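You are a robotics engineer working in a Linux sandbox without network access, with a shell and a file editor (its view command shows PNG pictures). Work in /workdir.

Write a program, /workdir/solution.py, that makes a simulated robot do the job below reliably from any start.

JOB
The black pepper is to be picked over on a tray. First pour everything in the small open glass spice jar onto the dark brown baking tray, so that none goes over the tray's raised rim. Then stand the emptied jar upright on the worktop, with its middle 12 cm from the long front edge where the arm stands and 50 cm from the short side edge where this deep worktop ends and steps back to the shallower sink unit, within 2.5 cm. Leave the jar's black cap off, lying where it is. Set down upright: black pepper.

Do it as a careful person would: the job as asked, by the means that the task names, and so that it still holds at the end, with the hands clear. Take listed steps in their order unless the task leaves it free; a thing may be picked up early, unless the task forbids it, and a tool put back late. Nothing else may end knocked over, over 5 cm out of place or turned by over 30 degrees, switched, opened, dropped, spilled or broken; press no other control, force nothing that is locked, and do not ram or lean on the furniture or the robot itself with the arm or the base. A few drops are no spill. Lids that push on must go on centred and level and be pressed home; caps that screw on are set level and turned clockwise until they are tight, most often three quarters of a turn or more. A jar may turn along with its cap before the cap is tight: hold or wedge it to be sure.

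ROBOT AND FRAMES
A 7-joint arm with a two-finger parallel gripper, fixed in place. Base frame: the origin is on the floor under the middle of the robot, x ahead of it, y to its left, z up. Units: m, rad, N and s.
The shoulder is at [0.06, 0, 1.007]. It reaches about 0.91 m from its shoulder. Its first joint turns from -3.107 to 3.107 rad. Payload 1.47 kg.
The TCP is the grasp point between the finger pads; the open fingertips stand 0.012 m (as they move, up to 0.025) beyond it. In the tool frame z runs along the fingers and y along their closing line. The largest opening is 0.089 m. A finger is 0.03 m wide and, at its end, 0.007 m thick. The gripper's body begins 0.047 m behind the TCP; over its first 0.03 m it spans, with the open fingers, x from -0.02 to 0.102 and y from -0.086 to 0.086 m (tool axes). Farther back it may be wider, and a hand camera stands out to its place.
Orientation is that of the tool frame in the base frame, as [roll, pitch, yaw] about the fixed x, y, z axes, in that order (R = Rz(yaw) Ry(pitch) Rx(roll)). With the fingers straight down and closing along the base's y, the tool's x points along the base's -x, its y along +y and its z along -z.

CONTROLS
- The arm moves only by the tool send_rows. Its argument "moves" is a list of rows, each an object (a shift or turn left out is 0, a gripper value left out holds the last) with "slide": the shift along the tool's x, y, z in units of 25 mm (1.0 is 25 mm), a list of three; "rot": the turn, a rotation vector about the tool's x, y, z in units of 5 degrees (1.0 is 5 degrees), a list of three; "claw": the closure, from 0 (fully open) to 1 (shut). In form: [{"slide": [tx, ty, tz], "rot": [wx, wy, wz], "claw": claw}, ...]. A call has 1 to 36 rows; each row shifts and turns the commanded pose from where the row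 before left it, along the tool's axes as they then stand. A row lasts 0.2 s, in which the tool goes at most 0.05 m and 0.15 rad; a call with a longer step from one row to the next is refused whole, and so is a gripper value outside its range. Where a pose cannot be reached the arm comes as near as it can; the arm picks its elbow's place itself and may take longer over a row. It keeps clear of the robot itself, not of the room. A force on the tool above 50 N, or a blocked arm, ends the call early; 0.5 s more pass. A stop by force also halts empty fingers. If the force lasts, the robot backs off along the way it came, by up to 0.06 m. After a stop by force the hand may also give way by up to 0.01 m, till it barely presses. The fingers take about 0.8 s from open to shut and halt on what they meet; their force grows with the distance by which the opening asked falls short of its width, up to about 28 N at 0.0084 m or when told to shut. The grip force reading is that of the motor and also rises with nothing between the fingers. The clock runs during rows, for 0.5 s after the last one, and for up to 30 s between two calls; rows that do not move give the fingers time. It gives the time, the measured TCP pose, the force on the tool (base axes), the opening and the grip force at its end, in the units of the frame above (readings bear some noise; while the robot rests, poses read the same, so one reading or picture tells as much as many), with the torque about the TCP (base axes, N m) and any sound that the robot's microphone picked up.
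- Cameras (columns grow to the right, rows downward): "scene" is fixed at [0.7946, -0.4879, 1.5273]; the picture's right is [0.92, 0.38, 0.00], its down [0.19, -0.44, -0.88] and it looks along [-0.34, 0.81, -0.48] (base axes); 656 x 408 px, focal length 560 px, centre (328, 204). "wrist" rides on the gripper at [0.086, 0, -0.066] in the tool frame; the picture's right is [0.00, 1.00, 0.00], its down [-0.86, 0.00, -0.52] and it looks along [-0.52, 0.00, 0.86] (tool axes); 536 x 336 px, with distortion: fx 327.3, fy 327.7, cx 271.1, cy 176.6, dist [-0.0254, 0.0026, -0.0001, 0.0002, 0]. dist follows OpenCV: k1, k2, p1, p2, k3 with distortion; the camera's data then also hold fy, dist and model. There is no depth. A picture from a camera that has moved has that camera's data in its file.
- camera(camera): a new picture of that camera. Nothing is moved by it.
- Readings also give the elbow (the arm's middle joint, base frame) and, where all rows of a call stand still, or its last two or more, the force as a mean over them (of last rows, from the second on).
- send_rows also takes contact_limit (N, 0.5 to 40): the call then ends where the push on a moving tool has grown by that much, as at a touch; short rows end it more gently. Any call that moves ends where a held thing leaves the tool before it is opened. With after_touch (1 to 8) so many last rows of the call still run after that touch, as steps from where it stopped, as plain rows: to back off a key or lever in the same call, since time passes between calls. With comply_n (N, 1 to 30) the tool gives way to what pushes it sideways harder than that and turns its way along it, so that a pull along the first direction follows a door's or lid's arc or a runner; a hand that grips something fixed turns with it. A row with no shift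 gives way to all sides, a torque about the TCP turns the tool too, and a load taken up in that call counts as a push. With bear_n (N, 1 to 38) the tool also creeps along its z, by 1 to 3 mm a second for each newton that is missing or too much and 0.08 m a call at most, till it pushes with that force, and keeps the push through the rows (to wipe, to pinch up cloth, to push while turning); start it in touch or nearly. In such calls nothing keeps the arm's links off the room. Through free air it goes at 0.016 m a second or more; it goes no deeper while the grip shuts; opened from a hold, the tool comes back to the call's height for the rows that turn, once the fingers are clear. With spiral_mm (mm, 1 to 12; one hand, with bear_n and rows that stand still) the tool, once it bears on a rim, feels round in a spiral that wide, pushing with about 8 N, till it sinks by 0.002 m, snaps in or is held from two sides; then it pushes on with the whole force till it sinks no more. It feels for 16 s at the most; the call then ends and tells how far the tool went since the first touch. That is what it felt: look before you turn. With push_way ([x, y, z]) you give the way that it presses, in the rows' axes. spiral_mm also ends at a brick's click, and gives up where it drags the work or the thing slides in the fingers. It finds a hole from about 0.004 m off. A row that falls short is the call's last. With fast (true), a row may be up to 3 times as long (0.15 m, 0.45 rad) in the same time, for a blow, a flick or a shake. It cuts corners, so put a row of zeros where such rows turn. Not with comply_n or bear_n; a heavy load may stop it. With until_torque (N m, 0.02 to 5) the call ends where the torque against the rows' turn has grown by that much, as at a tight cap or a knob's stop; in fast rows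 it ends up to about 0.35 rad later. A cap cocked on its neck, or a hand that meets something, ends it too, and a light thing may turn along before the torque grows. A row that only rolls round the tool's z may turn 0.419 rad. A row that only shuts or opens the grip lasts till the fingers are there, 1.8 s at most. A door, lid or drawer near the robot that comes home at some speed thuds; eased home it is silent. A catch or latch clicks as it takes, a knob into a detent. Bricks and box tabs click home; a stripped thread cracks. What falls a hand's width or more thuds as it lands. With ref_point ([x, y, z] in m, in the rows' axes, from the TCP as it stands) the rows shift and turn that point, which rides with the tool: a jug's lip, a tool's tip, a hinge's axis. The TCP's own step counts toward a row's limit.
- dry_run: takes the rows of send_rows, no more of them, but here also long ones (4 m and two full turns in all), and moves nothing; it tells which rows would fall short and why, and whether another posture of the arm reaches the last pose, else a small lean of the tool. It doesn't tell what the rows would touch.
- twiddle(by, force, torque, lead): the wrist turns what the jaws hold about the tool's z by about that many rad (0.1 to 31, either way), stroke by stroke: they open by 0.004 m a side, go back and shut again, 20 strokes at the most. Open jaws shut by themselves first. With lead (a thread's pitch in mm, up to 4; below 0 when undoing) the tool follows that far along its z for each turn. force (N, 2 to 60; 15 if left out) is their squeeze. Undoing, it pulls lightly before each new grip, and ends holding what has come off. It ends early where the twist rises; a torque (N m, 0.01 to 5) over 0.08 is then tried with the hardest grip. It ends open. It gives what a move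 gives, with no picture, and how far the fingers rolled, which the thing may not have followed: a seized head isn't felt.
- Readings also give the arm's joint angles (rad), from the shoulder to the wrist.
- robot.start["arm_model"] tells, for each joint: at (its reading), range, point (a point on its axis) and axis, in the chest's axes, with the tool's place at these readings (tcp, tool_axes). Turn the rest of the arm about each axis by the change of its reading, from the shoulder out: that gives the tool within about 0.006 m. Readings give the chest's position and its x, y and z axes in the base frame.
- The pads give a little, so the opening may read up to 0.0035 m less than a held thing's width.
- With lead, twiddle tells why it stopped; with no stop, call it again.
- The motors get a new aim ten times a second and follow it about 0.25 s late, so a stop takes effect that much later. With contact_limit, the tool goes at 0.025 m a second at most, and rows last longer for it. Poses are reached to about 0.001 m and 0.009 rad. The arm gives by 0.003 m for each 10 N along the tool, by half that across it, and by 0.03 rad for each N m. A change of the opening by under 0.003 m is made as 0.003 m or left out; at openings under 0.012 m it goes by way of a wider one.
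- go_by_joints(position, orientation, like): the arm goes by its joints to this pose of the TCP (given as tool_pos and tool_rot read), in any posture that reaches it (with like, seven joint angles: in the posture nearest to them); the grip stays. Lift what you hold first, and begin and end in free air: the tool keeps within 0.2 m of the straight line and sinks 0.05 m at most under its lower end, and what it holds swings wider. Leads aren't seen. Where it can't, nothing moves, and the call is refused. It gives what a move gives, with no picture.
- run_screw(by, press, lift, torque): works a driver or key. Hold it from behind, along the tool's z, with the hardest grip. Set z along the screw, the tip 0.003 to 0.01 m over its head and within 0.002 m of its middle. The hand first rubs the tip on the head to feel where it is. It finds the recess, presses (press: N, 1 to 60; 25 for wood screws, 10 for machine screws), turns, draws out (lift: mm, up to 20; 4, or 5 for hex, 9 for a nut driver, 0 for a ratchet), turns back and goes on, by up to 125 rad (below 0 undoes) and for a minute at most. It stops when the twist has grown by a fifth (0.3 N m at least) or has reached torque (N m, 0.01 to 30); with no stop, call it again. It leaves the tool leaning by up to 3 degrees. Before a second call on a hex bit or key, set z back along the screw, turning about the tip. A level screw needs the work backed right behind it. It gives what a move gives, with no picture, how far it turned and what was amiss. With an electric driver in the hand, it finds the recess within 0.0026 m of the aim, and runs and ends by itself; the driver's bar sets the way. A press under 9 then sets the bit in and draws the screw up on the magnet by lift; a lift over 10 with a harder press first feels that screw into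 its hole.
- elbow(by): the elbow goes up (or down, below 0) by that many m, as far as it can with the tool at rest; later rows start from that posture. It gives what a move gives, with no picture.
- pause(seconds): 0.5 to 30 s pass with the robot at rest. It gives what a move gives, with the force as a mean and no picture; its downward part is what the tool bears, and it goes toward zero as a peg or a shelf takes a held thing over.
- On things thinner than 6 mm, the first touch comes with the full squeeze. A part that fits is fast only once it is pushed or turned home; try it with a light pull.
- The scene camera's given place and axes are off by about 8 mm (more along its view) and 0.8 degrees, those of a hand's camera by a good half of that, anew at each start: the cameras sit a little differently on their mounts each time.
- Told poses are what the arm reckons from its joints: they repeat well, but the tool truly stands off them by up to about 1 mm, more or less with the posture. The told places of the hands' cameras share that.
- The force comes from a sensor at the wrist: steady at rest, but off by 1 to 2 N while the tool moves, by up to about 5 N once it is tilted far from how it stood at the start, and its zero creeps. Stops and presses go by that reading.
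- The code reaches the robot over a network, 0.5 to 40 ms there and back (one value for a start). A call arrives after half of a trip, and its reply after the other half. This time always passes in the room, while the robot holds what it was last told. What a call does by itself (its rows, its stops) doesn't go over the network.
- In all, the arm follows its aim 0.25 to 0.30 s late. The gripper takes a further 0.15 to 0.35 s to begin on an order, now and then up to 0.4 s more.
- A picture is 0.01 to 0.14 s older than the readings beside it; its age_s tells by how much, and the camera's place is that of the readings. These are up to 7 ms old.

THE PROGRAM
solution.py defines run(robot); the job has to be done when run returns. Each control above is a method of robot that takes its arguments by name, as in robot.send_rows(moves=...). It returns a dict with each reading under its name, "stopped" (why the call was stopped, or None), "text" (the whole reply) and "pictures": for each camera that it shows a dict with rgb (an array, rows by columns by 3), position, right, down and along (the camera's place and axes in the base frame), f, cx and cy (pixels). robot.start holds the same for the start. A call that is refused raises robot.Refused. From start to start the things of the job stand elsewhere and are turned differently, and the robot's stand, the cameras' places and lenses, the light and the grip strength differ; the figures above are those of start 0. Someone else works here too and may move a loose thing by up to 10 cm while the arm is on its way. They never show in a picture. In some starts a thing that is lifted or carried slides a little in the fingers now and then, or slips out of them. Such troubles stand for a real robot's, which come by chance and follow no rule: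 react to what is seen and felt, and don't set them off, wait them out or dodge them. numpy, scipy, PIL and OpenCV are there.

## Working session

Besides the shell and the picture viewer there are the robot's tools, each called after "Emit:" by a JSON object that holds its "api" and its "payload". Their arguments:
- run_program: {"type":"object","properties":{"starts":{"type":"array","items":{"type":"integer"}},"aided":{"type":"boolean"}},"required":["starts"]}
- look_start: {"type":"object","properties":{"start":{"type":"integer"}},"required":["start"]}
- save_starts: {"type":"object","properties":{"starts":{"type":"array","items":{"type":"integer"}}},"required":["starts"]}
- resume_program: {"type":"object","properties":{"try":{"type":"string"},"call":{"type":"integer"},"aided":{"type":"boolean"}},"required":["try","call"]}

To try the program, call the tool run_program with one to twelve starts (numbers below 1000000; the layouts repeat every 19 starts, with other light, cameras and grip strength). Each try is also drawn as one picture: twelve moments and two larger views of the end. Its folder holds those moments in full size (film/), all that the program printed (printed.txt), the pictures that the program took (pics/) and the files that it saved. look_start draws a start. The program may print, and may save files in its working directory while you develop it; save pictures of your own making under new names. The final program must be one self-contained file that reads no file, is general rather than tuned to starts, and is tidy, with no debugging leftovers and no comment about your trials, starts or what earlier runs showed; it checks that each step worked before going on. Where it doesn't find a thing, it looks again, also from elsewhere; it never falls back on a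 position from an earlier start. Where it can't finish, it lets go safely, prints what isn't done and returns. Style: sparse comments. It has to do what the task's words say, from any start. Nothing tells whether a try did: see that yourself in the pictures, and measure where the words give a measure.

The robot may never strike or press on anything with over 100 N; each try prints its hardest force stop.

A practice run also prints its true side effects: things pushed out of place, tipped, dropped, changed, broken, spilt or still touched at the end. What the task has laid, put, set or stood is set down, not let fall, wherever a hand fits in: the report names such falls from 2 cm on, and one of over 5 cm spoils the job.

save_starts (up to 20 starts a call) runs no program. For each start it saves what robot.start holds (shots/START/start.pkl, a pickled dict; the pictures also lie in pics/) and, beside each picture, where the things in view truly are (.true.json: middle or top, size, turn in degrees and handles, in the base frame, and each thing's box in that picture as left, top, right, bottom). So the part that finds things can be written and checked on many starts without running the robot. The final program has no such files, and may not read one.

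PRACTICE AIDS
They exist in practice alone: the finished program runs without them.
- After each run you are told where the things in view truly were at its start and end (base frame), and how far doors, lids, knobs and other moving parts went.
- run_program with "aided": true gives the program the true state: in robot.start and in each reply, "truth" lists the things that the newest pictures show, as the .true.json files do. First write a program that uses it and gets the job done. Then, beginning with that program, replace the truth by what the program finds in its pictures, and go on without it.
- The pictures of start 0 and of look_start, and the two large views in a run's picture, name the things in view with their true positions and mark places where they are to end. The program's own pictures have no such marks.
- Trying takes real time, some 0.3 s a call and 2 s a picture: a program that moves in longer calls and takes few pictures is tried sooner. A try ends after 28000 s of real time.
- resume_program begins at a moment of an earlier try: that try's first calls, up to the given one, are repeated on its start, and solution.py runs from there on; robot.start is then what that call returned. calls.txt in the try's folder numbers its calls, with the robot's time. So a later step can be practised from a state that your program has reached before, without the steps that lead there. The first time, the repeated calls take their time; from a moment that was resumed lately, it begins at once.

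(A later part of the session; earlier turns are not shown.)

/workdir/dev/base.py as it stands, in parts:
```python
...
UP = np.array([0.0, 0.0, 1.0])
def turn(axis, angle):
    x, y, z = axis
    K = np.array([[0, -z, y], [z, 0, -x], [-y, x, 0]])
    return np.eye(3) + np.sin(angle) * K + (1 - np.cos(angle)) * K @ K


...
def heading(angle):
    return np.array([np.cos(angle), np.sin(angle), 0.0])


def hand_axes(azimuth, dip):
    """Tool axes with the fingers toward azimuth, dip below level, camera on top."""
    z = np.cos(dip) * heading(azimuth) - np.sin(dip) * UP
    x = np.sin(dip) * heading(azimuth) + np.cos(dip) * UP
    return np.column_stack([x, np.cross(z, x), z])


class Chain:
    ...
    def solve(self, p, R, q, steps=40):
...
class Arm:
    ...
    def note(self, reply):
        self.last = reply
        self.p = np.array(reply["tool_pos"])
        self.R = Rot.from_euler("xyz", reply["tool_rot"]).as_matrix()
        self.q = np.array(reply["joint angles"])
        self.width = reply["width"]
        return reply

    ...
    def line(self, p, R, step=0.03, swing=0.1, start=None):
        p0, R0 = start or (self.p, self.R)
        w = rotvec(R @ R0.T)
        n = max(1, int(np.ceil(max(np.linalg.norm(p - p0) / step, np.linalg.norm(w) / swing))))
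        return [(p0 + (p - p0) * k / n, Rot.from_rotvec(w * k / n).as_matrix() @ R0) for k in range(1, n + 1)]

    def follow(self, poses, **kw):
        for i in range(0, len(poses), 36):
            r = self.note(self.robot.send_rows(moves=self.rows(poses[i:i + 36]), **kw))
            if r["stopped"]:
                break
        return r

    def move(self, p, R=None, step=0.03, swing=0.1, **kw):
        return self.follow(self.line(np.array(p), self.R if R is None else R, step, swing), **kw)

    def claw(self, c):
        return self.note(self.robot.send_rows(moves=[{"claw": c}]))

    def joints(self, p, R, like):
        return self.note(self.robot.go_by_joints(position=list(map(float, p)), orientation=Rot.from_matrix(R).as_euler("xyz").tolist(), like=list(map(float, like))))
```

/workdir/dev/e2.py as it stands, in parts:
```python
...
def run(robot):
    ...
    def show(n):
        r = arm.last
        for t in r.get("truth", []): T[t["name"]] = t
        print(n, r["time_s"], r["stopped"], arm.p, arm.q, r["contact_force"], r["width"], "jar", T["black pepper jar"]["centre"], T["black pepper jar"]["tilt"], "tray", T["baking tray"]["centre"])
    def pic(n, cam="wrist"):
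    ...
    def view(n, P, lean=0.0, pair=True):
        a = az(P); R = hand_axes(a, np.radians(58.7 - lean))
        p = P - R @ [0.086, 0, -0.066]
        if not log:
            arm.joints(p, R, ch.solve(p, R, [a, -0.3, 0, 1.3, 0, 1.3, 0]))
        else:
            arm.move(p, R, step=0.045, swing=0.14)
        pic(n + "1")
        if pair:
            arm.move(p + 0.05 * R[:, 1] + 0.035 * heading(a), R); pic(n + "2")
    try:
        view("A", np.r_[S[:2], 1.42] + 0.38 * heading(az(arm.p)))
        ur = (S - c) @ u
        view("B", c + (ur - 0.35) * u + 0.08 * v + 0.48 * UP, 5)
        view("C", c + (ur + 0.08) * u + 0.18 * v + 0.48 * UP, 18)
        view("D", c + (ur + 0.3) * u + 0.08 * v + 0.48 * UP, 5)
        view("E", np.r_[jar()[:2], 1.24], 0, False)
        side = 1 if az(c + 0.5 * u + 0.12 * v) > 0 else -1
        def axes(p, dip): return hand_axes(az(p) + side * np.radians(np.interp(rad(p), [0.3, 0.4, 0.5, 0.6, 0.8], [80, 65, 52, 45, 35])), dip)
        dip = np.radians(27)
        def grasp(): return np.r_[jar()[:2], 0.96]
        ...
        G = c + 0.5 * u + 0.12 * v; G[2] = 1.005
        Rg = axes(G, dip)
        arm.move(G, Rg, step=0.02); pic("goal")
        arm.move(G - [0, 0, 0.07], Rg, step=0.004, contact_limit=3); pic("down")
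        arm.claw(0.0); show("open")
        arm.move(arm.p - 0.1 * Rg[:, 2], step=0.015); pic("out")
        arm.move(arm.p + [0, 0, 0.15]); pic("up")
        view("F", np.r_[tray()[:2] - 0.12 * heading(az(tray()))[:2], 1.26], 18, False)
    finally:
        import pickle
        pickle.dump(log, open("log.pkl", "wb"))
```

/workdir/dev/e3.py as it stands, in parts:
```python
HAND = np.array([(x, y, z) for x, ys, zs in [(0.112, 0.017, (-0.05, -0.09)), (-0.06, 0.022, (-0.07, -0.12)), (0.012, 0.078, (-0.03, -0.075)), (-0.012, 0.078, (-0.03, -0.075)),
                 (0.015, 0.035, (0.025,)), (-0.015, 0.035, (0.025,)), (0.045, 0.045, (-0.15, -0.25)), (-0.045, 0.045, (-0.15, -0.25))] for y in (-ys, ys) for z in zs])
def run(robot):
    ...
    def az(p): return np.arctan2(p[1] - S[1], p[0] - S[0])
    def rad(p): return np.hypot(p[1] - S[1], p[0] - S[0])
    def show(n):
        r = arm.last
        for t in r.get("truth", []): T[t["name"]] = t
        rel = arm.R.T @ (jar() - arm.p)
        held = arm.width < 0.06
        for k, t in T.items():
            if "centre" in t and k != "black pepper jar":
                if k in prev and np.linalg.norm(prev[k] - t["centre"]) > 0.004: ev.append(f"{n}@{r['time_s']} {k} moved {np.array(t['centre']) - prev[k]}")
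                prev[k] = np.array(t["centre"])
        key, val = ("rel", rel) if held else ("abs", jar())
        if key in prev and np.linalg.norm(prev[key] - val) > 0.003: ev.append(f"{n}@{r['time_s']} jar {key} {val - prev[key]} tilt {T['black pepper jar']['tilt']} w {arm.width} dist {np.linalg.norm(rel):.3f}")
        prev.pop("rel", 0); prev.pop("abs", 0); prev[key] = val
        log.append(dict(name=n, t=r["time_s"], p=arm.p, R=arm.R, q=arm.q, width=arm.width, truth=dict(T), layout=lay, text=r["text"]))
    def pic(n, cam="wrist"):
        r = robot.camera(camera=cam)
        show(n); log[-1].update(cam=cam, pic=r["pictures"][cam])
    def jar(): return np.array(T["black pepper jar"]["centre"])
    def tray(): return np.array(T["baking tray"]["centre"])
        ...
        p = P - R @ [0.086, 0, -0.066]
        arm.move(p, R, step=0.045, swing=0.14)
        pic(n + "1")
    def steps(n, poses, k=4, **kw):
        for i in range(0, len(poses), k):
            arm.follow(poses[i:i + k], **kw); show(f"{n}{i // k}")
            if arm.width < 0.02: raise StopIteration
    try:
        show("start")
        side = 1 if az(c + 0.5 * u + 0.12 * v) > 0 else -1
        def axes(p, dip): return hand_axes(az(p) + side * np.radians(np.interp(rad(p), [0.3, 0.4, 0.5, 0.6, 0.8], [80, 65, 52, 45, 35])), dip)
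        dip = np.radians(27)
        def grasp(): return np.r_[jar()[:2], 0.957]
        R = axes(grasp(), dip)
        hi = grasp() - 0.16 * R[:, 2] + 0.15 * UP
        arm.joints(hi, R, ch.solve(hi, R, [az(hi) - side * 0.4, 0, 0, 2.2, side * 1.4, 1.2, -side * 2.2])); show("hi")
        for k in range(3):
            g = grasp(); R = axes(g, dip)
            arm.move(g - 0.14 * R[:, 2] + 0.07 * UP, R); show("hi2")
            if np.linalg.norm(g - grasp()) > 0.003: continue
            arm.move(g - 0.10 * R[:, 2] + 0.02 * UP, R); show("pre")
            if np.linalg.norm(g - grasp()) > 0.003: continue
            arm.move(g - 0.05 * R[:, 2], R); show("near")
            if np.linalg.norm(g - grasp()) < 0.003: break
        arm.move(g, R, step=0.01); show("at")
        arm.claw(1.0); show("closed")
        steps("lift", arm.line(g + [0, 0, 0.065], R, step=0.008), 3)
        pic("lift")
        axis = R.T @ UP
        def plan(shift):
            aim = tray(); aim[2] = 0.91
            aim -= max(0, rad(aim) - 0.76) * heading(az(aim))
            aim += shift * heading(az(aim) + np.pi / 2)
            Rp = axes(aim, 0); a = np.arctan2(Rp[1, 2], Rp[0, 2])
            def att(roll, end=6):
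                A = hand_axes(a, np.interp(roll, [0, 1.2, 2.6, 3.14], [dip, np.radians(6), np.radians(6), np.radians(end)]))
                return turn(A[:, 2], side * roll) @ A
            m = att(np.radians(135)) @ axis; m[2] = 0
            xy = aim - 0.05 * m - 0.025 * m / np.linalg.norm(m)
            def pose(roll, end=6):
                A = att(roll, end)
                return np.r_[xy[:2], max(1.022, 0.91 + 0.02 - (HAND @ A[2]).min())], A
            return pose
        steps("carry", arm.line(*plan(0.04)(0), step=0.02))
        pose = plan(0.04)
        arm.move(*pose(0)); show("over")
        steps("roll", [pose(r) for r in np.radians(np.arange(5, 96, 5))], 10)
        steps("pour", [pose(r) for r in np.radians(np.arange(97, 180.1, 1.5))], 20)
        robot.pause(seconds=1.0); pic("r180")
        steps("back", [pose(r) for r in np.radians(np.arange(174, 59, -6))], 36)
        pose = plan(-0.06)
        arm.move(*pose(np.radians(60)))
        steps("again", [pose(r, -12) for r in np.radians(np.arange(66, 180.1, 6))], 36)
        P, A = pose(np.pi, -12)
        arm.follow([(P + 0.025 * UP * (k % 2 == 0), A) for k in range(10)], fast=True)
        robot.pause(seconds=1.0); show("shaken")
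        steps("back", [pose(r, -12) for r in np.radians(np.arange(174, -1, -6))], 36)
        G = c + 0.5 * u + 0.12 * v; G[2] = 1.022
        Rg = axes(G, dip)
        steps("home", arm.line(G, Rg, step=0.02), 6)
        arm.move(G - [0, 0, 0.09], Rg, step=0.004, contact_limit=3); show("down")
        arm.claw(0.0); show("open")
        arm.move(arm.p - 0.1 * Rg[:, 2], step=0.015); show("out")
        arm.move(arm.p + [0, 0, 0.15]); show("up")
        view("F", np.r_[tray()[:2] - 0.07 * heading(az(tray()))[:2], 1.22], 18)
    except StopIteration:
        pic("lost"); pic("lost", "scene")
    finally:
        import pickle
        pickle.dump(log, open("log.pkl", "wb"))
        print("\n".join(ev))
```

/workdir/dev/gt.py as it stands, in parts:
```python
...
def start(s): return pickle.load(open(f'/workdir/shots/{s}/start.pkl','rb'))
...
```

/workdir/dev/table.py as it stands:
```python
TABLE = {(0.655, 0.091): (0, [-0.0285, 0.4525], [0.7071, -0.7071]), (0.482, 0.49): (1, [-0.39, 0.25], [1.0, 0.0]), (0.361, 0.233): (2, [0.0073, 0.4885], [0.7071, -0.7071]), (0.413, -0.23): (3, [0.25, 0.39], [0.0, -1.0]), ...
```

View /workdir/dev/a.png

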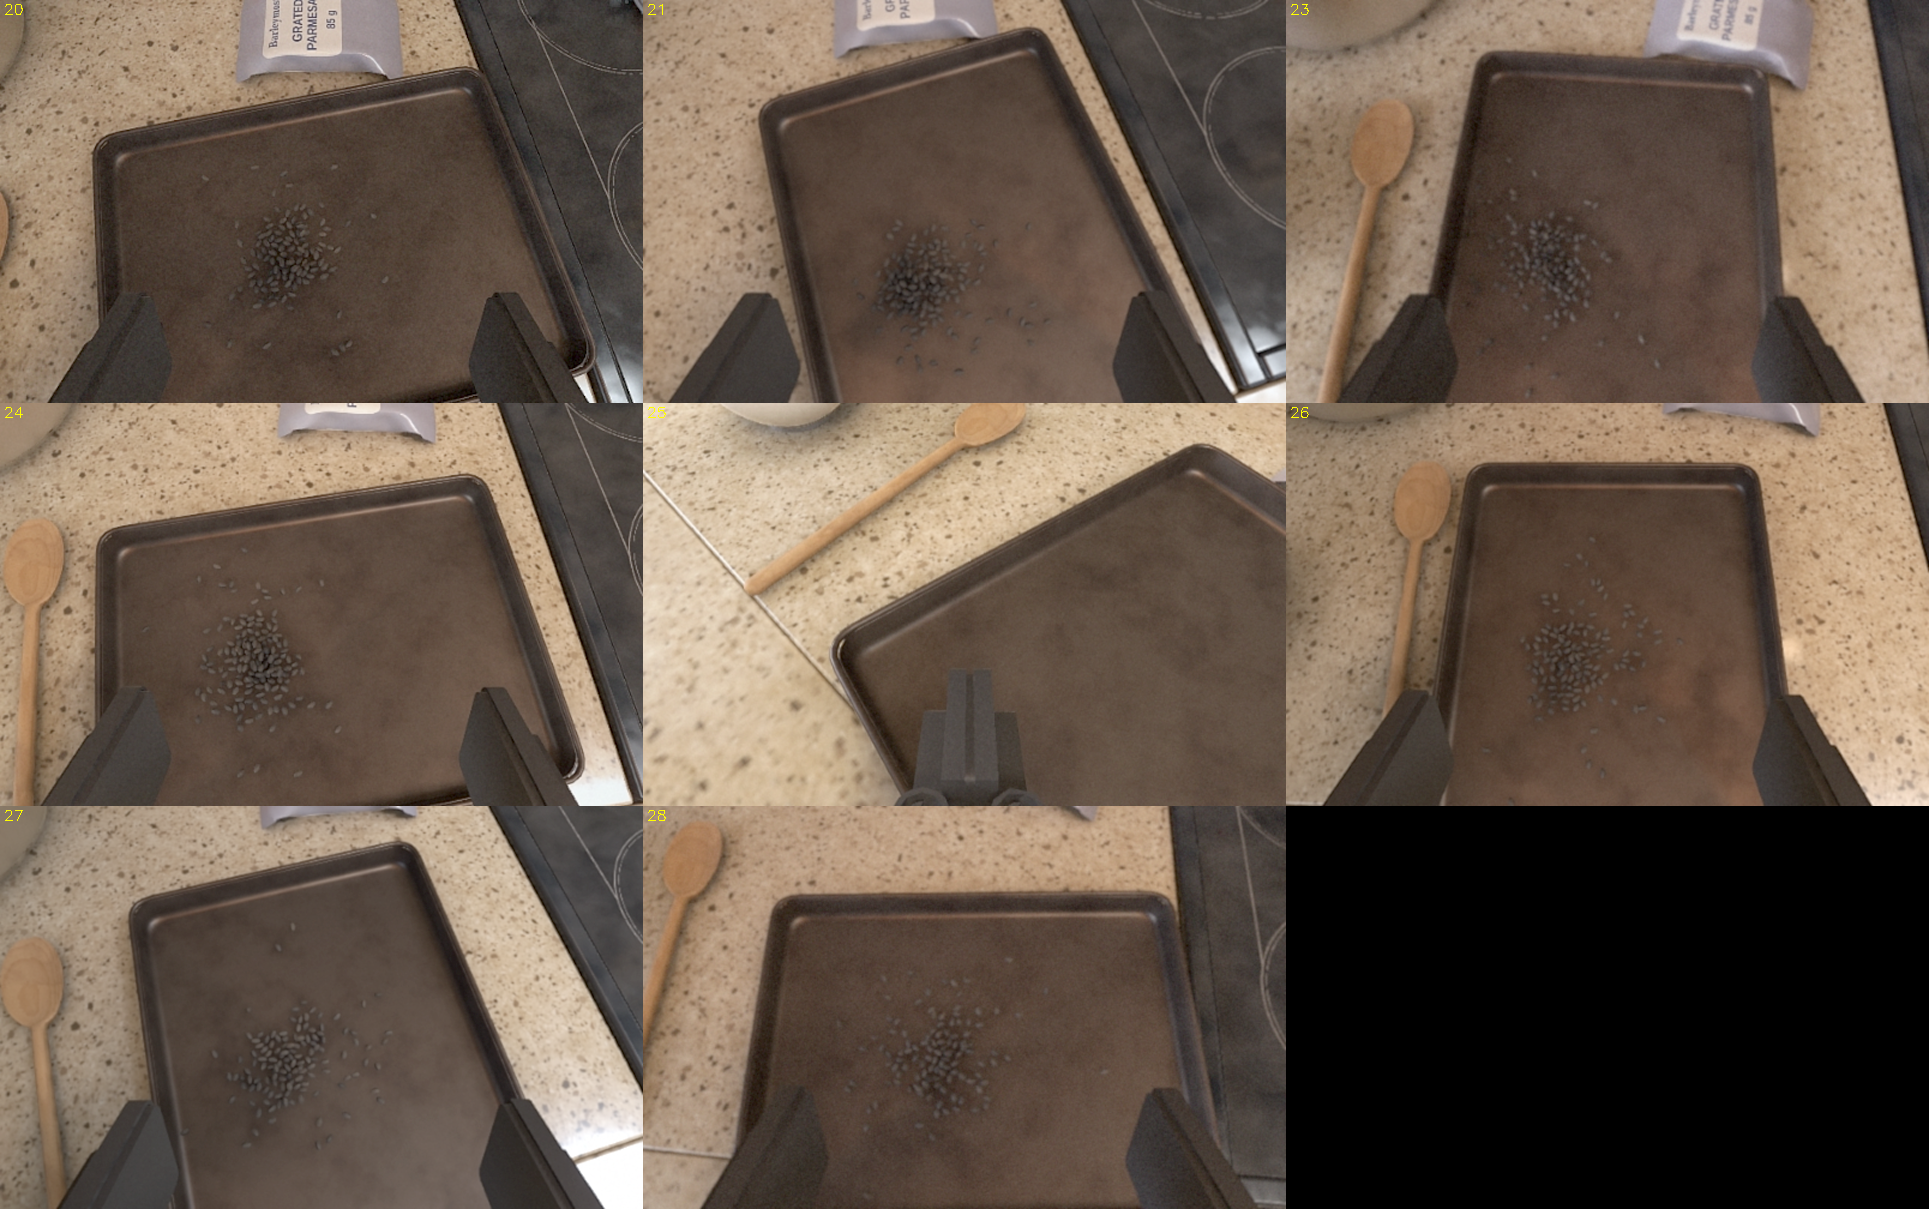

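```bash
cd /workdir; python3 - <<'E'
s=open('dev/e3.py').read()
a=s.index("        show(\"start\")"); b=s.index("    except StopIteration")
body='''        show("start")
        side = 1 if az(c + 0.5 * u + 0.12 * v) > 0 else -1
        def axes(p, dip): return hand_axes(az(p) + side * np.radians(np.interp(rad(p), [0.3, 0.4, 0.5, 0.6, 0.8], [80, 65, 52, 45, 35])), dip)
        dip = np.radians(27)
        def grasp(): return np.r_[jar()[:2], 0.957]
        R = axes(grasp(), dip)
        hi = grasp() - 0.16 * R[:, 2] + 0.15 * UP
        arm.joints(hi, R, ch.solve(hi, R, [az(hi) - side * 0.4, 0, 0, 2.2, side * 1.4, 1.2, -side * 2.2])); show("hi")
        for attempt in range(3):
          try:
            for k in range(3):
                g = grasp(); R = axes(g, dip)
                arm.move(g - 0.14 * R[:, 2] + 0.07 * UP, R); show("hi2")
                if np.linalg.norm(g - grasp()) > 0.003: continue
                arm.move(g - 0.10 * R[:, 2] + 0.02 * UP, R); show("pre")
                if np.linalg.norm(g - grasp()) > 0.003: continue
                arm.move(g - 0.05 * R[:, 2], R); show("near")
                if np.linalg.norm(g - grasp()) < 0.003: break
            arm.move(g, R, step=0.01); show("at")
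            arm.claw(1.0); show("closed")
            steps("lift", arm.line(g + [0, 0, 0.06], R, step=0.008), 3)
            axis = R.T @ UP
            aim = tray(); aim[2] = 0.91
            aim -= max(0, rad(aim) - 0.76) * heading(az(aim))
            Rp = axes(aim, 0); a = np.arctan2(Rp[1, 2], Rp[0, 2])
            def att(roll):
                A = hand_axes(a, np.interp(roll, [0, 1.2, 2.6, 3.14], [dip, np.radians(6), np.radians(6), np.radians(-5)]))
                return turn(A[:, 2], side * roll) @ A
            m = att(np.radians(135)) @ axis; m[2] = 0
            xy = aim - 0.05 * m - 0.025 * m / np.linalg.norm(m)
            def pose(roll):
                A = att(roll)
                return np.r_[xy[:2], max(1.017, 0.91 + 0.02 - (HAND @ A[2]).min())], A
            steps("carry", arm.line(*pose(0), step=0.015), 6)
            steps("roll", [pose(r) for r in np.radians(np.arange(5, 96, 5))], 10)
            steps("pour", [pose(r) for r in np.radians(np.arange(97, 180.1, 2))], 14)
            steps("back", [pose(r) for r in np.radians(np.arange(174, -1, -6))], 15)
            G = c + 0.5 * u + 0.12 * v; G[2] = 1.017
            Rg = axes(G, dip)
            steps("home", arm.line(G, Rg, step=0.015), 6)
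            arm.move(G - [0, 0, 0.09], Rg, step=0.004, contact_limit=3); show("down")
            arm.claw(0.0); show("open")
            arm.move(arm.p - 0.1 * Rg[:, 2], step=0.015); show("out")
            break
          except StopIteration:
            arm.claw(0.0); show("opened"); arm.note(robot.pause(seconds=1.0)); show("waited"); pic("lost")
            arm.move(arm.p - 0.1 * arm.R[:, 2] + 0.03 * UP, step=0.015); pic("lost2")
            ev.append(f"LOST {T['black pepper jar']}")
            if T["black pepper jar"]["tilt"] > 5: break
'''
s=s[:a]+body+s[b:]
s=s.replace("if arm.width < 0.02: raise StopIteration","if arm.width < 0.02 or arm.last['stopped']: ev.append(str(arm.last['stopped']) + str(arm.p)); raise StopIteration")
s=s.replace('if "centre" in t and k != "black pepper jar"','if k in ("baking tray", "lid", "wooden spoon", "cereal bowl", "pepper mill")')
open('dev/e4.py','w').write(s)
E
cat dev/base.py dev/table.py dev/e4.py > solution.py
```

```text
(no output)
```

Emit:
{"api": "run_program", "payload": {"starts": [25,16,29,30,31,32,33,34,35,36,37,38], "aided": true}}

```text
start 25: the program ran to its end; ended at 55 s after 27 calls; force stops 0; side effects: none; picture: runs/008_start25/film.png
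truly, at the start (base frame, m): black pepper jar middle [0.413, 0.217, 0.96], turned -11.0 degrees; baking tray middle [0.598, 0.433, 0.922], turned 123.0 degrees
truly, at the end (base frame, m): black pepper jar middle [0.338, 0.255, 0.96], turned 6.0 degrees; baking tray middle [0.598, 0.433, 0.922], turned 123.0 degrees; lid middle [0.191, 0.446, 0.919], turned -45.0 degrees
truly, parts that move: oven mode dial turns from 0 (shut) to 270 (open) degrees: 0 at the start, 0 to 0 on the way, 0 at the end; top pan unit pan drawer slides from 0 (shut) to 475 (open) mm: 0 at the start, 0 to 0 on the way, 0 at the end; middle pan unit pan drawer slides from 0 (shut) to 475 (open) mm: 0 at the start, 0 to 0 on the way, 0 at the end
lift1@12.3 jar rel [-0.005  0.001  0.002] tilt 1 w 0.0412 dist 0.002

start 16: the program ran to its end; ended at 76 s after 41 calls; force stops 0; side effects: none; picture: runs/008_start16/film.png
truly, at the start (base frame, m): black pepper jar middle [0.665, 0.156, 0.96], turned 144.0 degrees; baking tray middle [0.69, 0.523, 0.922], turned -45.0 degrees; front ledge top [0.948, -0.184, 0.91], turned -45.0 degrees
truly, at the end (base frame, m): black pepper jar middle [0.446, 0.286, 0.96], turned 167.0 degrees; baking tray middle [0.69, 0.523, 0.922], turned -45.0 degrees; lid middle [0.297, 0.481, 0.919], turned -45.0 degrees
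truly, parts that move: oven mode dial turns from 0 (shut) to 270 (open) degrees: 0 at the start, 0 to 0 on the way, 0 at the end; top pan unit pan drawer slides from 0 (shut) to 475 (open) mm: 0 at the start, 0 to 0 on the way, 0 at the end; middle pan unit pan drawer slides from 0 (shut) to 475 (open) mm: 0 at the start, 0 to 0 on the way, 0 at the end
lift0@14.7 jar rel [-0.021  0.001  0.01 ] tilt 0 w 0.042 dist 0.020
lift1@15.9 jar rel [-0.015  0.     0.008] tilt 0 w 0.0416 dist 0.037
lift2@17.0 jar rel [-0.018 -0.001  0.01 ] tilt 2 w 0.0328 dist 0.058
stopped in row 2: the held thing left the tool; the commanded pose is now the measured one[0.665 0.157 1.018]
LOST {'name': 'black pepper jar', 'centre': [0.663, 0.158, 0.96], 'size': [0.043, 0.043, 0.1], 'yaw': 139.0, 'tilt': 0, 'foot_top_z': [0.91, 1.01]}
back1@62.7 jar rel [-0.004  0.    -0.002] tilt 2 w 0.0412 dist 0.003

start 29: the program ran to its end; ended at 57 s after 26 calls; force stops 0; side effects: none; picture: runs/008_start29/film.png
truly, at the start (base frame, m): black pepper jar middle [0.411, 0.367, 0.96], turned -6.0 degrees; baking tray middle [0.584, 0.488, 0.922], turned -45.0 degrees; front ledge top [0.841, -0.219, 0.91], turned -45.0 degrees
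truly, at the end (base frame, m): black pepper jar middle [0.341, 0.254, 0.96], turned 6.0 degrees; baking tray middle [0.584, 0.488, 0.922], turned -45.0 degrees; top pan unit pan drawer middle [0.374, 0.39, 0.784], slid to 0.0 (shut 0.0, open 0.475); lid middle [0.191, 0.445, 0.919], turned -45.0 degrees
truly, parts that move: top pan unit pan drawer slides from 0 (shut) to 475 (open) mm: 0 at the start, 0 to 0 on the way, 0 at the end; middle pan unit pan drawer slides from 0 (shut) to 475 (open) mm: 0 at the start, 0 to 0 on the way, 0 at the end; oven mode dial turns from 0 (shut) to 270 (open) degrees: 0 at the start, 0 to 0 on the way, 0 at the end
carry2@20.0 jar rel [-0.003  0.     0.   ] tilt 0 w 0.0412 dist 0.001
pour0@28.3 jar rel [ 0.004 -0.    -0.002] tilt 116 w 0.0412 dist 0.005

start 30: the program ran to its end; ended at 55 s after 26 calls; force stops 0; side effects: none; picture: runs/008_start30/film.png
truly, at the start (base frame, m): black pepper jar middle [0.374, -0.368, 0.96], turned 156.0 degrees; baking tray middle [0.523, -0.549, 0.922], turned -135.0 degrees; front ledge top [-0.184, -0.806, 0.91], turned -135.0 degrees; lid middle [0.481, -0.155, 0.919], turned -135.0 degrees
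truly, at the end (base frame, m): black pepper jar middle [0.29, -0.305, 0.96], turned 139.0 degrees; baking tray middle [0.523, -0.549, 0.922], turned -135.0 degrees; front ledge top [-0.184, -0.806, 0.91], turned -135.0 degrees; lid middle [0.481, -0.155, 0.919], turned -135.0 degrees; wooden spoon middle [0.644, -0.389, 0.918], turned -43.0 degrees
truly, parts that move: top pan unit pan drawer slides from 0 (shut) to 475 (open) mm: 0 at the start, 0 to 0 on the way, 0 at the end; middle pan unit pan drawer slides from 0 (shut) to 475 (open) mm: 0 at the start, 0 to 0 on the way, 0 at the end

start 31: the program ran to its end; ended at 55 s after 27 calls; force stops 0; side effects: none; picture: runs/008_start31/film.png
truly, at the start (base frame, m): black pepper jar middle [0.379, 0.263, 0.96], turned -144.0 degrees; baking tray middle [0.693, 0.449, 0.922], turned -37.0 degrees; lid middle [0.297, 0.481, 0.919], turned -45.0 degrees
truly, at the end (base frame, m): black pepper jar middle [0.446, 0.292, 0.96], turned -156.0 degrees; baking tray middle [0.693, 0.449, 0.922], turned -37.0 degrees; lid middle [0.297, 0.481, 0.919], turned -45.0 degrees
truly, parts that move: top pan unit pan drawer slides from 0 (shut) to 475 (open) mm: 0 at the start, 0 to 0 on the way, 0 at the end; middle pan unit pan drawer slides from 0 (shut) to 475 (open) mm: 0 at the start, 0 to 0 on the way, 0 at the end

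start 32: the program ran to its end; ended at 57 s after 28 calls; force stops 0; side effects: none; picture: runs/008_start32/film.png
truly, at the start (base frame, m): black pepper jar middle [0.267, -0.437, 0.96], turned 90.0 degrees; baking tray middle [0.676, -0.184, 0.922], turned -69.0 degrees; front ledge top [0.39, -0.8, 0.91], turned -90.0 degrees
truly, at the end (base frame, m): black pepper jar middle [0.37, -0.111, 0.96], turned 113.0 degrees; baking tray middle [0.676, -0.184, 0.922], turned -69.0 degrees; front ledge top [0.39, -0.8, 0.91], turned -90.0 degrees
truly, parts that move: oven mode dial turns from 0 (shut) to 270 (open) degrees: 0 at the start, 0 to 0 on the way, 0 at the end; top pan unit pan drawer slides from 0 (shut) to 475 (open) mm: 0 at the start, 0 to 0 on the way, 0 at the end; middle pan unit pan drawer slides from 0 (shut) to 475 (open) mm: 0 at the start, 0 to 0 on the way, 0 at the end

start 33: the program ran to its end; ended at 55 s after 27 calls; force stops 0; side effects: none; picture: runs/008_start33/film.png
truly, at the start (base frame, m): black pepper jar middle [0.198, 0.389, 0.96], turned -10.0 degrees; baking tray middle [0.547, 0.504, 0.922], turned -49.0 degrees
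truly, at the end (base frame, m): black pepper jar middle [0.235, 0.36, 0.96], turned -6.0 degrees; baking tray middle [0.547, 0.504, 0.922], turned -49.0 degrees; top pan unit pan drawer middle [0.268, 0.496, 0.784], slid to 0.0 (shut 0.0, open 0.475); lid middle [0.085, 0.552, 0.919], turned -45.0 degrees
truly, parts that move: top pan unit pan drawer slides from 0 (shut) to 475 (open) mm: 0 at the start, 0 to 0 on the way, 0 at the end; oven mode dial turns from 0 (shut) to 270 (open) degrees: 0 at the start, 0 to 0 on the way, 0 at the end
lift0@10.6 jar rel [-0.021  0.     0.01 ] tilt 1 w 0.042 dist 0.020

start 34: the program ran to its end; ended at 57 s after 27 calls; force stops 0; side effects: none; picture: runs/008_start34/film.png
truly, at the start (base frame, m): black pepper jar middle [0.396, 0.2, 0.96], turned -68.0 degrees; baking tray middle [0.661, 0.393, 0.922], turned -136.0 degrees; front ledge top [0.912, -0.219, 0.91], turned -45.0 degrees
truly, at the end (base frame, m): black pepper jar middle [0.41, 0.25, 0.96], turned -68.0 degrees; baking tray middle [0.661, 0.393, 0.922], turned -136.0 degrees; front ledge top [0.912, -0.219, 0.91], turned -45.0 degrees; top pan unit pan drawer middle [0.445, 0.39, 0.784], slid to 0.0 (shut 0.0, open 0.475); lid middle [0.261, 0.446, 0.919], turned -45.0 degrees; oven mode dial middle [0.659, -0.161, 0.818], turned to 0.0 degrees (shut 0.0, open 270.0)
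truly, parts that move: oven mode dial turns from 0 (shut) to 270 (open) degrees: 0 at the start, 0 to 0 on the way, 0 at the end; top pan unit pan drawer slides from 0 (shut) to 475 (open) mm: 0 at the start, 0 to 0 on the way, 0 at the end; middle pan unit pan drawer slides from 0 (shut) to 475 (open) mm: 0 at the start, 0 to 0 on the way, 0 at the end
lift2@13.6 jar rel [-0.005 -0.     0.001] tilt 1 w 0.0413 dist 0.003
carry2@18.9 jar rel [-0.004 -0.     0.003] tilt 2 w 0.0413 dist 0.007
pour0@28.9 jar rel [ 0.003  0.    -0.001] tilt 117 w 0.0413 dist 0.003

start 35: the program ran to its end; ended at 62 s after 28 calls; force stops 0; side effects: none; picture: runs/008_start35/film.png
truly, at the start (base frame, m): black pepper jar middle [0.665, 0.156, 0.96], turned 144.0 degrees; baking tray middle [0.69, 0.524, 0.922], turned -45.0 degrees; front ledge top [0.948, -0.183, 0.91], turned -45.0 degrees
truly, at the end (base frame, m): black pepper jar middle [0.447, 0.29, 0.96], turned 177.0 degrees; baking tray middle [0.69, 0.524, 0.922], turned -45.0 degrees; front ledge top [0.948, -0.183, 0.91], turned -45.0 degrees; lid middle [0.297, 0.481, 0.919], turned -45.0 degrees
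truly, parts that move: top pan unit pan drawer slides from 0 (shut) to 475 (open) mm: 0 at the start, 0 to 0 on the way, 0 at the end; middle pan unit pan drawer slides from 0 (shut) to 475 (open) mm: 0 at the start, 0 to 0 on the way, 0 at the end

start 36: the program ran to its end; ended at 57 s after 27 calls; force stops 0; side effects: none; picture: runs/008_start36/film.png
truly, at the start (base frame, m): black pepper jar middle [0.416, 0.212, 0.96], turned -2.0 degrees; baking tray middle [0.766, 0.355, 0.922], turned 136.0 degrees; lid middle [0.297, 0.41, 0.919], turned -45.0 degrees
truly, at the end (base frame, m): black pepper jar middle [0.446, 0.22, 0.96], turned -7.0 degrees; baking tray middle [0.766, 0.355, 0.922], turned 136.0 degrees; top pan unit pan drawer middle [0.48, 0.355, 0.784], slid to 0.0 (shut 0.0, open 0.475); lid middle [0.297, 0.41, 0.919], turned -45.0 degrees
truly, parts that move: top pan unit pan drawer slides from 0 (shut) to 475 (open) mm: 0 at the start, 0 to 0 on the way, 0 at the end; middle pan unit pan drawer slides from 0 (shut) to 475 (open) mm: 0 at the start, 0 to 0 on the way, 0 at the end

start 37: the program ran to its end; ended at 59 s after 28 calls; force stops 0; side effects: none; picture: runs/008_start37/film.png
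truly, at the start (base frame, m): black pepper jar middle [0.546, 0.043, 0.96], turned 35.0 degrees; baking tray middle [0.709, 0.414, 0.922], turned -136.0 degrees; front ledge top [0.948, -0.254, 0.91], turned -45.0 degrees
truly, at the end (base frame, m): black pepper jar middle [0.446, 0.22, 0.96], turned 73.0 degrees; baking tray middle [0.709, 0.414, 0.922], turned -136.0 degrees; front ledge top [0.948, -0.254, 0.91], turned -45.0 degrees; lid middle [0.297, 0.41, 0.919], turned -45.0 degrees
truly, parts that move: oven mode dial turns from 0 (shut) to 270 (open) degrees: 0 at the start, 0 to 0 on the way, 0 at the end; top pan unit pan drawer slides from 0 (shut) to 475 (open) mm: 0 at the start, 0 to 0 on the way, 0 at the end; middle pan unit pan drawer slides from 0 (shut) to 475 (open) mm: 0 at the start, 0 to 0 on the way, 0 at the end

start 38: the program ran to its end; ended at 58 s after 28 calls; force stops 0; side effects: none; picture: runs/008_start38/film.png
truly, at the start (base frame, m): black pepper jar middle [0.655, 0.091, 0.96], turned -33.0 degrees; baking tray middle [0.655, 0.417, 0.922], turned -45.0 degrees
truly, at the end (base frame, m): black pepper jar middle [0.409, 0.181, 0.96], turned 18.0 degrees; baking tray middle [0.655, 0.417, 0.922], turned -45.0 degrees; top pan unit pan drawer middle [0.445, 0.319, 0.784], slid to 0.0 (shut 0.0, open 0.475); lid middle [0.262, 0.375, 0.919], turned -45.0 degrees
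truly, parts that move: oven mode dial turns from 0 (shut) to 270 (open) degrees: 0 at the start, 0 to 0 on the way, 0 at the end; top pan unit pan drawer slides from 0 (shut) to 475 (open) mm: 0 at the start, 0 to 0 on the way, 0 at the end; middle pan unit pan drawer slides from 0 (shut) to 475 (open) mm: 0 at the start, 0 to 0 on the way, 0 at the end
back0@40.6 jar rel [-0.003 -0.001 -0.001] tilt 88 w 0.0416 dist 0.004
back1@44.2 jar rel [ 0.002 -0.002 -0.   ] tilt 0 w 0.0416 dist 0.004
home2@49.5 jar rel [-0.008  0.     0.002] tilt 1 w 0.0412 dist 0.006
```

```bash
cd /workdir; python3 - <<'E'
s=open('dev/e2.py').read()
a=s.index("    try:\n        view(\"A\""); b=s.index("    finally:")
body='''    rng = np.random.default_rng(int(abs(arm.p).sum() * 1e4))
    try:
        log.append(dict(name="start", cam="scene", pic=robot.start["pictures"]["scene"], p=arm.p, R=arm.R, width=arm.width, truth=dict(T), layout=lay))
        view("A", np.r_[S[:2], 1.42] + 0.38 * heading(az(arm.p)))
        ur = (S - c) @ u
        view("B", c + (ur - 0.36) * u + 0.08 * v + 0.48 * UP, 0)
        view("C", c + (ur + 0.0) * u + 0.12 * v + 0.48 * UP, 0)
        view("D", c + (ur + 0.33) * u + 0.08 * v + 0.48 * UP, 0)
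        view("T", c + (ur + 0.1) * u + 0.2 * v + 0.46 * UP, 24, False)
        side = 1 if az(c + 0.5 * u + 0.12 * v) > 0 else -1
        def axes(p, dip): return hand_axes(az(p) + side * np.radians(np.interp(rad(p), [0.3, 0.4, 0.5, 0.6, 0.8], [80, 65, 52, 45, 35])), dip)
        dip = np.radians(27)
        def grasp(): return np.r_[jar()[:2], 0.957]
        R = axes(grasp(), dip)
        hi = grasp() - 0.16 * R[:, 2] + 0.11 * UP + np.r_[rng.uniform(-0.05, 0.05, 2), 0]
        arm.joints(hi, R, ch.solve(hi, R, [az(hi) - side * 0.4, 0, 0, 2.2, side * 1.4, 1.2, -side * 2.2])); pic("hi")
        for k in range(3):
            g = grasp(); R = axes(g, dip)
            arm.move(g - 0.10 * R[:, 2] + 0.02 * UP + np.r_[rng.uniform(-0.01, 0.01, 2), 0], R); pic("pre")
            if np.linalg.norm(g - grasp()) > 0.003: continue
            arm.move(g - 0.05 * R[:, 2], R); pic("near")
            if np.linalg.norm(g - grasp()) < 0.003: break
            arm.move(g - 0.14 * R[:, 2] + 0.06 * UP, R)
        arm.move(g, R, step=0.01)
        arm.claw(1.0); pic("closed")
        arm.claw(0.0)
        dip = np.radians(rng.uniform(20, 42)); R = axes(g, dip)
        dz = rng.uniform(-0.005, 0.022)
        g = g + dz * UP + rng.uniform(-0.006, 0.006) * R[:, 2] * [1, 1, 0]
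        arm.move(g, R, step=0.01); arm.claw(1.0)
        arm.move(g + [0, 0, 0.065], R, step=0.01); pic("lift")
        aim = tray(); aim[2] = 0.91
        aim -= max(0, rad(aim) - 0.76) * heading(az(aim))
        Rp = axes(aim, 0); a = np.arctan2(Rp[1, 2], Rp[0, 2])
        axis = R.T @ UP
        def att(roll):
            A = hand_axes(a, np.interp(roll, [0, 1.2], [dip, np.radians(6)]))
            return turn(A[:, 2], side * roll) @ A
        m = att(np.radians(135)) @ axis; m[2] = 0
        xy = aim - 0.05 * m - 0.025 * m / np.linalg.norm(m)
        def pose(roll):
            A = att(roll)
            return np.r_[xy[:2], max(1.02 + dz, 0.91 + 0.02 - (HAND @ A[2]).min())], A
        P, A = pose(0)
        mid = P - 0.15 * np.array([np.cos(a), np.sin(a), 0])
        arm.move(mid, A, step=0.02); pic("mid")
        arm.move(P, A, step=0.02); pic("over")
        if arm.width < 0.03: return
        arm.follow([pose(r) for r in np.radians(np.arange(5, 96, 5))])
        arm.follow([pose(r) for r in np.radians(np.arange(97, 180.1, 2))]); robot.pause(seconds=1.0); pic("r180")
        arm.follow([pose(r) for r in np.radians(np.arange(174, -1, -6))]); pic("back")
        arm.move(mid, A, step=0.02); pic("mid2")
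        G = tray() + np.r_[rng.uniform(-0.04, 0.04, 2), 0] - 0.04 * heading(az(tray())); G[2] = 1.02 + dz
        Rg = axes(G, dip)
        arm.move(G, Rg, step=0.02)
        arm.move(G - [0, 0, 0.1], Rg, step=0.004, contact_limit=3)
        arm.claw(0.0); show("open")
        arm.move(arm.p - 0.1 * Rg[:, 2] + 0.02 * UP, step=0.015); pic("tpre")
        arm.move(arm.p - 0.05 * Rg[:, 2] + 0.08 * UP); pic("thi")
'''
s=s[:a]+body+s[b:]
s=s.replace("if not log:","if len(log) == 1:").replace("        print(n, r[\"time_s\"]","        if r['stopped'] and n != 'open': print(n, r[\"time_s\"]")
open('dev/e5.py','w').write(s)
E
cat dev/base.py dev/table.py dev/e5.py > solution.py
```

```text
(no output)
```

Emit:
{"api": "run_program", "payload": {"starts": [39,40,41,42,43,44,45,46,47,48], "aided": true}}

```text
start 39: the program ran to its end; ended at 76 s after 52 calls; force stops 0; side effects: none; picture: runs/009_start39/film.png
truly, at the start (base frame, m): black pepper jar middle [0.482, 0.49, 0.96], turned -155.0 degrees; baking tray middle [0.191, 0.726, 0.922], turned -88.0 degrees; front ledge top [0.8, 0.39, 0.91], turned 0.0 degrees
truly, at the end (base frame, m): black pepper jar middle [0.162, 0.681, 0.966], turned -126.0 degrees; baking tray middle [0.191, 0.726, 0.922], turned -88.0 degrees; front ledge top [0.8, 0.39, 0.91], turned 0.0 degrees; wooden spoon middle [-0.08, 0.68, 0.918], turned 92.0 degrees; bag of grated cheese middle [0.222, 0.932, 0.921]

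start 40: the program crashed; ended at 0 s after 1 calls; force stops 0; side effects: none; picture: runs/009_start40/film.png
truly, at the start (base frame, m): black pepper jar middle [0.361, 0.233, 0.96], turned -171.0 degrees; baking tray middle [0.739, 0.376, 0.922], turned -42.0 degrees; front ledge top [0.948, -0.254, 0.91], turned -45.0 degrees
truly, at the end (base frame, m): black pepper jar middle [0.361, 0.233, 0.96], turned -171.0 degrees; baking tray middle [0.739, 0.376, 0.922], turned -42.0 degrees; front ledge top [0.948, -0.254, 0.91], turned -45.0 degrees
Traceback (most recent call last):
  File "solution.py", line 147, in run
    view("A", np.r_[S[:2], 1.42] + 0.38 * heading(az(arm.p)))
    ~~~~^^^^^^^^^^^^^^^^^^^^^^^^^^^^^^^^^^^^^^^^^^^^^^^^^^^^^
  File "solution.py", line 138, in view
    arm.joints(p, R, ch.solve(p, R, [a, -0.3, 0, 1.3, 0, 1.3, 0]))
    ~~~~~~~~~~^^^^^^^^^^^^^^^^^^^^^^^^^^^^^^^^^^^^^^^^^^^^^^^^^^^^
  File "solution.py", line 105, in joints
    return self.note(self.robot.go_by_joints(position=list(map(float, p)), orientation=Rot.from_matrix(R).as_euler("xyz").tolist(), like=list(map(float, like))))
                     ~~~~~~~~~~~~~~~~~~~~~~~^^^^^^^^^^^^^^^^^^^^^^^^^^^^^^^^^^^^^^^^^^^^^^^^^^^^^^^^^^^^^^^^^^^^^^^^^^^^^^^^^^^^^^^^^^^^^^^^^^^^^^^^^^^^^^^^^^^^
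Refused: it found no way there; nothing moved

start 41: the program ran to its end; ended at 75 s after 52 calls; force stops 0; side effects: spice tipped; picture: runs/009_start41/film.png
truly, at the start (base frame, m): black pepper jar middle [0.413, -0.23, 0.96], turned -135.0 degrees; baking tray middle [0.655, -0.117, 0.922], turned -100.0 degrees; front ledge top [0.39, -0.8, 0.91], turned -90.0 degrees
truly, at the end (base frame, m): black pepper jar middle [0.571, -0.066, 0.936], turned -130.0 degrees; baking tray middle [0.655, -0.117, 0.922], turned -100.0 degrees; front ledge top [0.39, -0.8, 0.91], turned -90.0 degrees; wooden spoon middle [0.68, 0.08, 0.918], turned 2.0 degrees; lid middle [0.4, 0.13, 0.919], turned -90.0 degrees; cereal bowl middle [0.68, 0.24, 0.944], turned -90.0 degrees; top pan unit pan drawer middle [0.491, -0.039, 0.784], slid to 0.0 (shut 0.0, open 0.475)
truly, parts that move: top pan unit pan drawer slides from 0 (shut) to 475 (open) mm: 0 at the start, 0 to 0 on the way, 0 at the end; oven mode dial turns from 0 (shut) to 270 (open) degrees: 0 at the start, 0 to 0 on the way, 0 at the end

start 42: the program ran to its end; ended at 76 s after 52 calls; force stops 0; side effects: none; picture: runs/009_start42/film.png
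truly, at the start (base frame, m): black pepper jar middle [0.303, -0.325, 0.96], turned -146.0 degrees; baking tray middle [0.594, -0.478, 0.922], turned -135.0 degrees; front ledge top [-0.113, -0.735, 0.91], turned -135.0 degrees
truly, at the end (base frame, m): black pepper jar middle [0.536, -0.469, 0.966], turned -116.0 degrees; baking tray middle [0.594, -0.478, 0.922], turned -135.0 degrees; front ledge top [-0.113, -0.735, 0.91], turned -135.0 degrees; wooden spoon middle [0.714, -0.318, 0.918], turned -43.0 degrees; top pan unit pan drawer middle [0.496, -0.268, 0.784], slid to 0.0 (shut 0.0, open 0.475)
truly, parts that move: top pan unit pan drawer slides from 0 (shut) to 475 (open) mm: 0 at the start, 0 to 0 on the way, 0 at the end; oven mode dial turns from 0 (shut) to 270 (open) degrees: 0 at the start, 0 to 0 on the way, 0 at the end; front left knob turns from 0 (shut) to 305 (open) degrees: -0 at the start, -0 to -0 on the way, -0 at the end

start 43: the program ran to its end; ended at 75 s after 52 calls; force stops 0; side effects: none; picture: runs/009_start43/film.png
truly, at the start (base frame, m): black pepper jar middle [0.276, -0.469, 0.96], turned -83.0 degrees; baking tray middle [0.48, -0.551, 0.922], turned 137.0 degrees
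truly, at the end (base frame, m): black pepper jar middle [0.426, -0.529, 0.966], turned -64.0 degrees; baking tray middle [0.48, -0.551, 0.922], turned 137.0 degrees; wooden spoon middle [0.644, -0.389, 0.918], turned -43.0 degrees; lid middle [0.481, -0.155, 0.919], turned -135.0 degrees; cereal bowl middle [0.757, -0.276, 0.944], turned -135.0 degrees

start 44: the program ran to its end; ended at 74 s after 52 calls; force stops 0; side effects: none; picture: runs/009_start44/film.png
truly, at the start (base frame, m): black pepper jar middle [0.413, 0.217, 0.96], turned -11.0 degrees; baking tray middle [0.598, 0.433, 0.922], turned 123.0 degrees; lid middle [0.191, 0.446, 0.919], turned -45.0 degrees
truly, at the end (base frame, m): black pepper jar middle [0.539, 0.406, 0.964], turned -23.0 degrees; baking tray middle [0.598, 0.433, 0.922], turned 123.0 degrees; top pan unit pan drawer middle [0.374, 0.39, 0.784], slid to 0.0 (shut 0.0, open 0.475); wooden spoon middle [0.424, 0.608, 0.918], turned 47.0 degrees; lid middle [0.191, 0.446, 0.919], turned -45.0 degrees
truly, parts that move: top pan unit pan drawer slides from 0 (shut) to 475 (open) mm: 0 at the start, 0 to 0 on the way, 0 at the end; middle pan unit pan drawer slides from 0 (shut) to 475 (open) mm: 0 at the start, 0 to 0 on the way, 0 at the end

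start 45: the program ran to its end; ended at 79 s after 52 calls; force stops 0; side effects: none; picture: runs/009_start45/film.png
truly, at the start (base frame, m): black pepper jar middle [0.684, 0.054, 0.96], turned 159.0 degrees; baking tray middle [0.592, 0.537, 0.922], turned -45.0 degrees; lid middle [0.261, 0.516, 0.919], turned -45.0 degrees
truly, at the end (base frame, m): black pepper jar middle [0.545, 0.497, 0.966], turned -169.0 degrees; baking tray middle [0.592, 0.537, 0.922], turned -45.0 degrees; top pan unit pan drawer middle [0.445, 0.461, 0.784], slid to 0.0 (shut 0.0, open 0.475); lid middle [0.261, 0.516, 0.919], turned -45.0 degrees; wooden spoon middle [0.495, 0.679, 0.918], turned 47.0 degrees
truly, parts that move: top pan unit pan drawer slides from 0 (shut) to 475 (open) mm: 0 at the start, 0 to 0 on the way, 0 at the end

start 46: the program ran to its end; ended at 75 s after 52 calls; force stops 0; side effects: none; picture: runs/009_start46/film.png
truly, at the start (base frame, m): black pepper jar middle [0.457, 0.01, 0.96], turned -108.0 degrees; baking tray middle [0.667, 0.338, 0.922], turned 134.0 degrees; front ledge top [0.948, -0.325, 0.91], turned -45.0 degrees
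truly, at the end (base frame, m): black pepper jar middle [0.633, 0.298, 0.965], turned -103.0 degrees; baking tray middle [0.667, 0.338, 0.922], turned 134.0 degrees; front ledge top [0.948, -0.325, 0.91], turned -45.0 degrees; lid middle [0.297, 0.34, 0.919], turned -45.0 degrees; wooden spoon middle [0.53, 0.502, 0.918], turned 47.0 degrees
truly, parts that move: top pan unit pan drawer slides from 0 (shut) to 475 (open) mm: 0 at the start, 0 to 0 on the way, 0 at the end

start 47: the program ran to its end; ended at 71 s after 52 calls; force stops 0; side effects: spice tipped; baking tray was pushed out of place; picture: runs/009_start47/film.png
truly, at the start (base frame, m): black pepper jar middle [0.249, 0.318, 0.96], turned 3.0 degrees; baking tray middle [0.478, 0.488, 0.922], turned -129.0 degrees; front ledge top [0.735, -0.113, 0.91], turned -45.0 degrees
truly, at the end (base frame, m): black pepper jar middle [0.202, 0.402, 0.932], turned -168.0 degrees; baking tray middle [0.597, 0.616, 0.922], turned -135.0 degrees
truly, parts that move: top pan unit pan drawer slides from 0 (shut) to 475 (open) mm: 0 at the start, 0 to 0 on the way, 0 at the end; middle pan unit pan drawer slides from 0 (shut) to 475 (open) mm: 0 at the start, 0 to 0 on the way, 0 at the end
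mid 34.3 stopped in row 1: the held thing left the tool; the commanded pose is now the measured one [0.256 0.319 1.025] [ 0.283 -0.365  0.211  2.409  0.951  1.428 -2.073] [-0.8, -0.5, 0.3] 0.0332 jar [0.252, 0.321, 0.961] 4 tray [0.478, 0.488, 0.922]

start 48: the program ran to its end; ended at 76 s after 52 calls; force stops 0; side effects: spice tipped; picture: runs/009_start48/film.png
truly, at the start (base frame, m): black pepper jar middle [0.411, 0.367, 0.96], turned -6.0 degrees; baking tray middle [0.584, 0.488, 0.922], turned -45.0 degrees; lid middle [0.191, 0.446, 0.919], turned -45.0 degrees
truly, at the end (base frame, m): black pepper jar middle [0.548, 0.552, 0.936], turned 13.0 degrees; baking tray middle [0.584, 0.488, 0.922], turned -45.0 degrees; wooden spoon middle [0.424, 0.608, 0.918], turned 47.0 degrees; bag of grated cheese middle [0.816, 0.573, 0.921]; lid middle [0.191, 0.446, 0.919], turned -45.0 degrees
```

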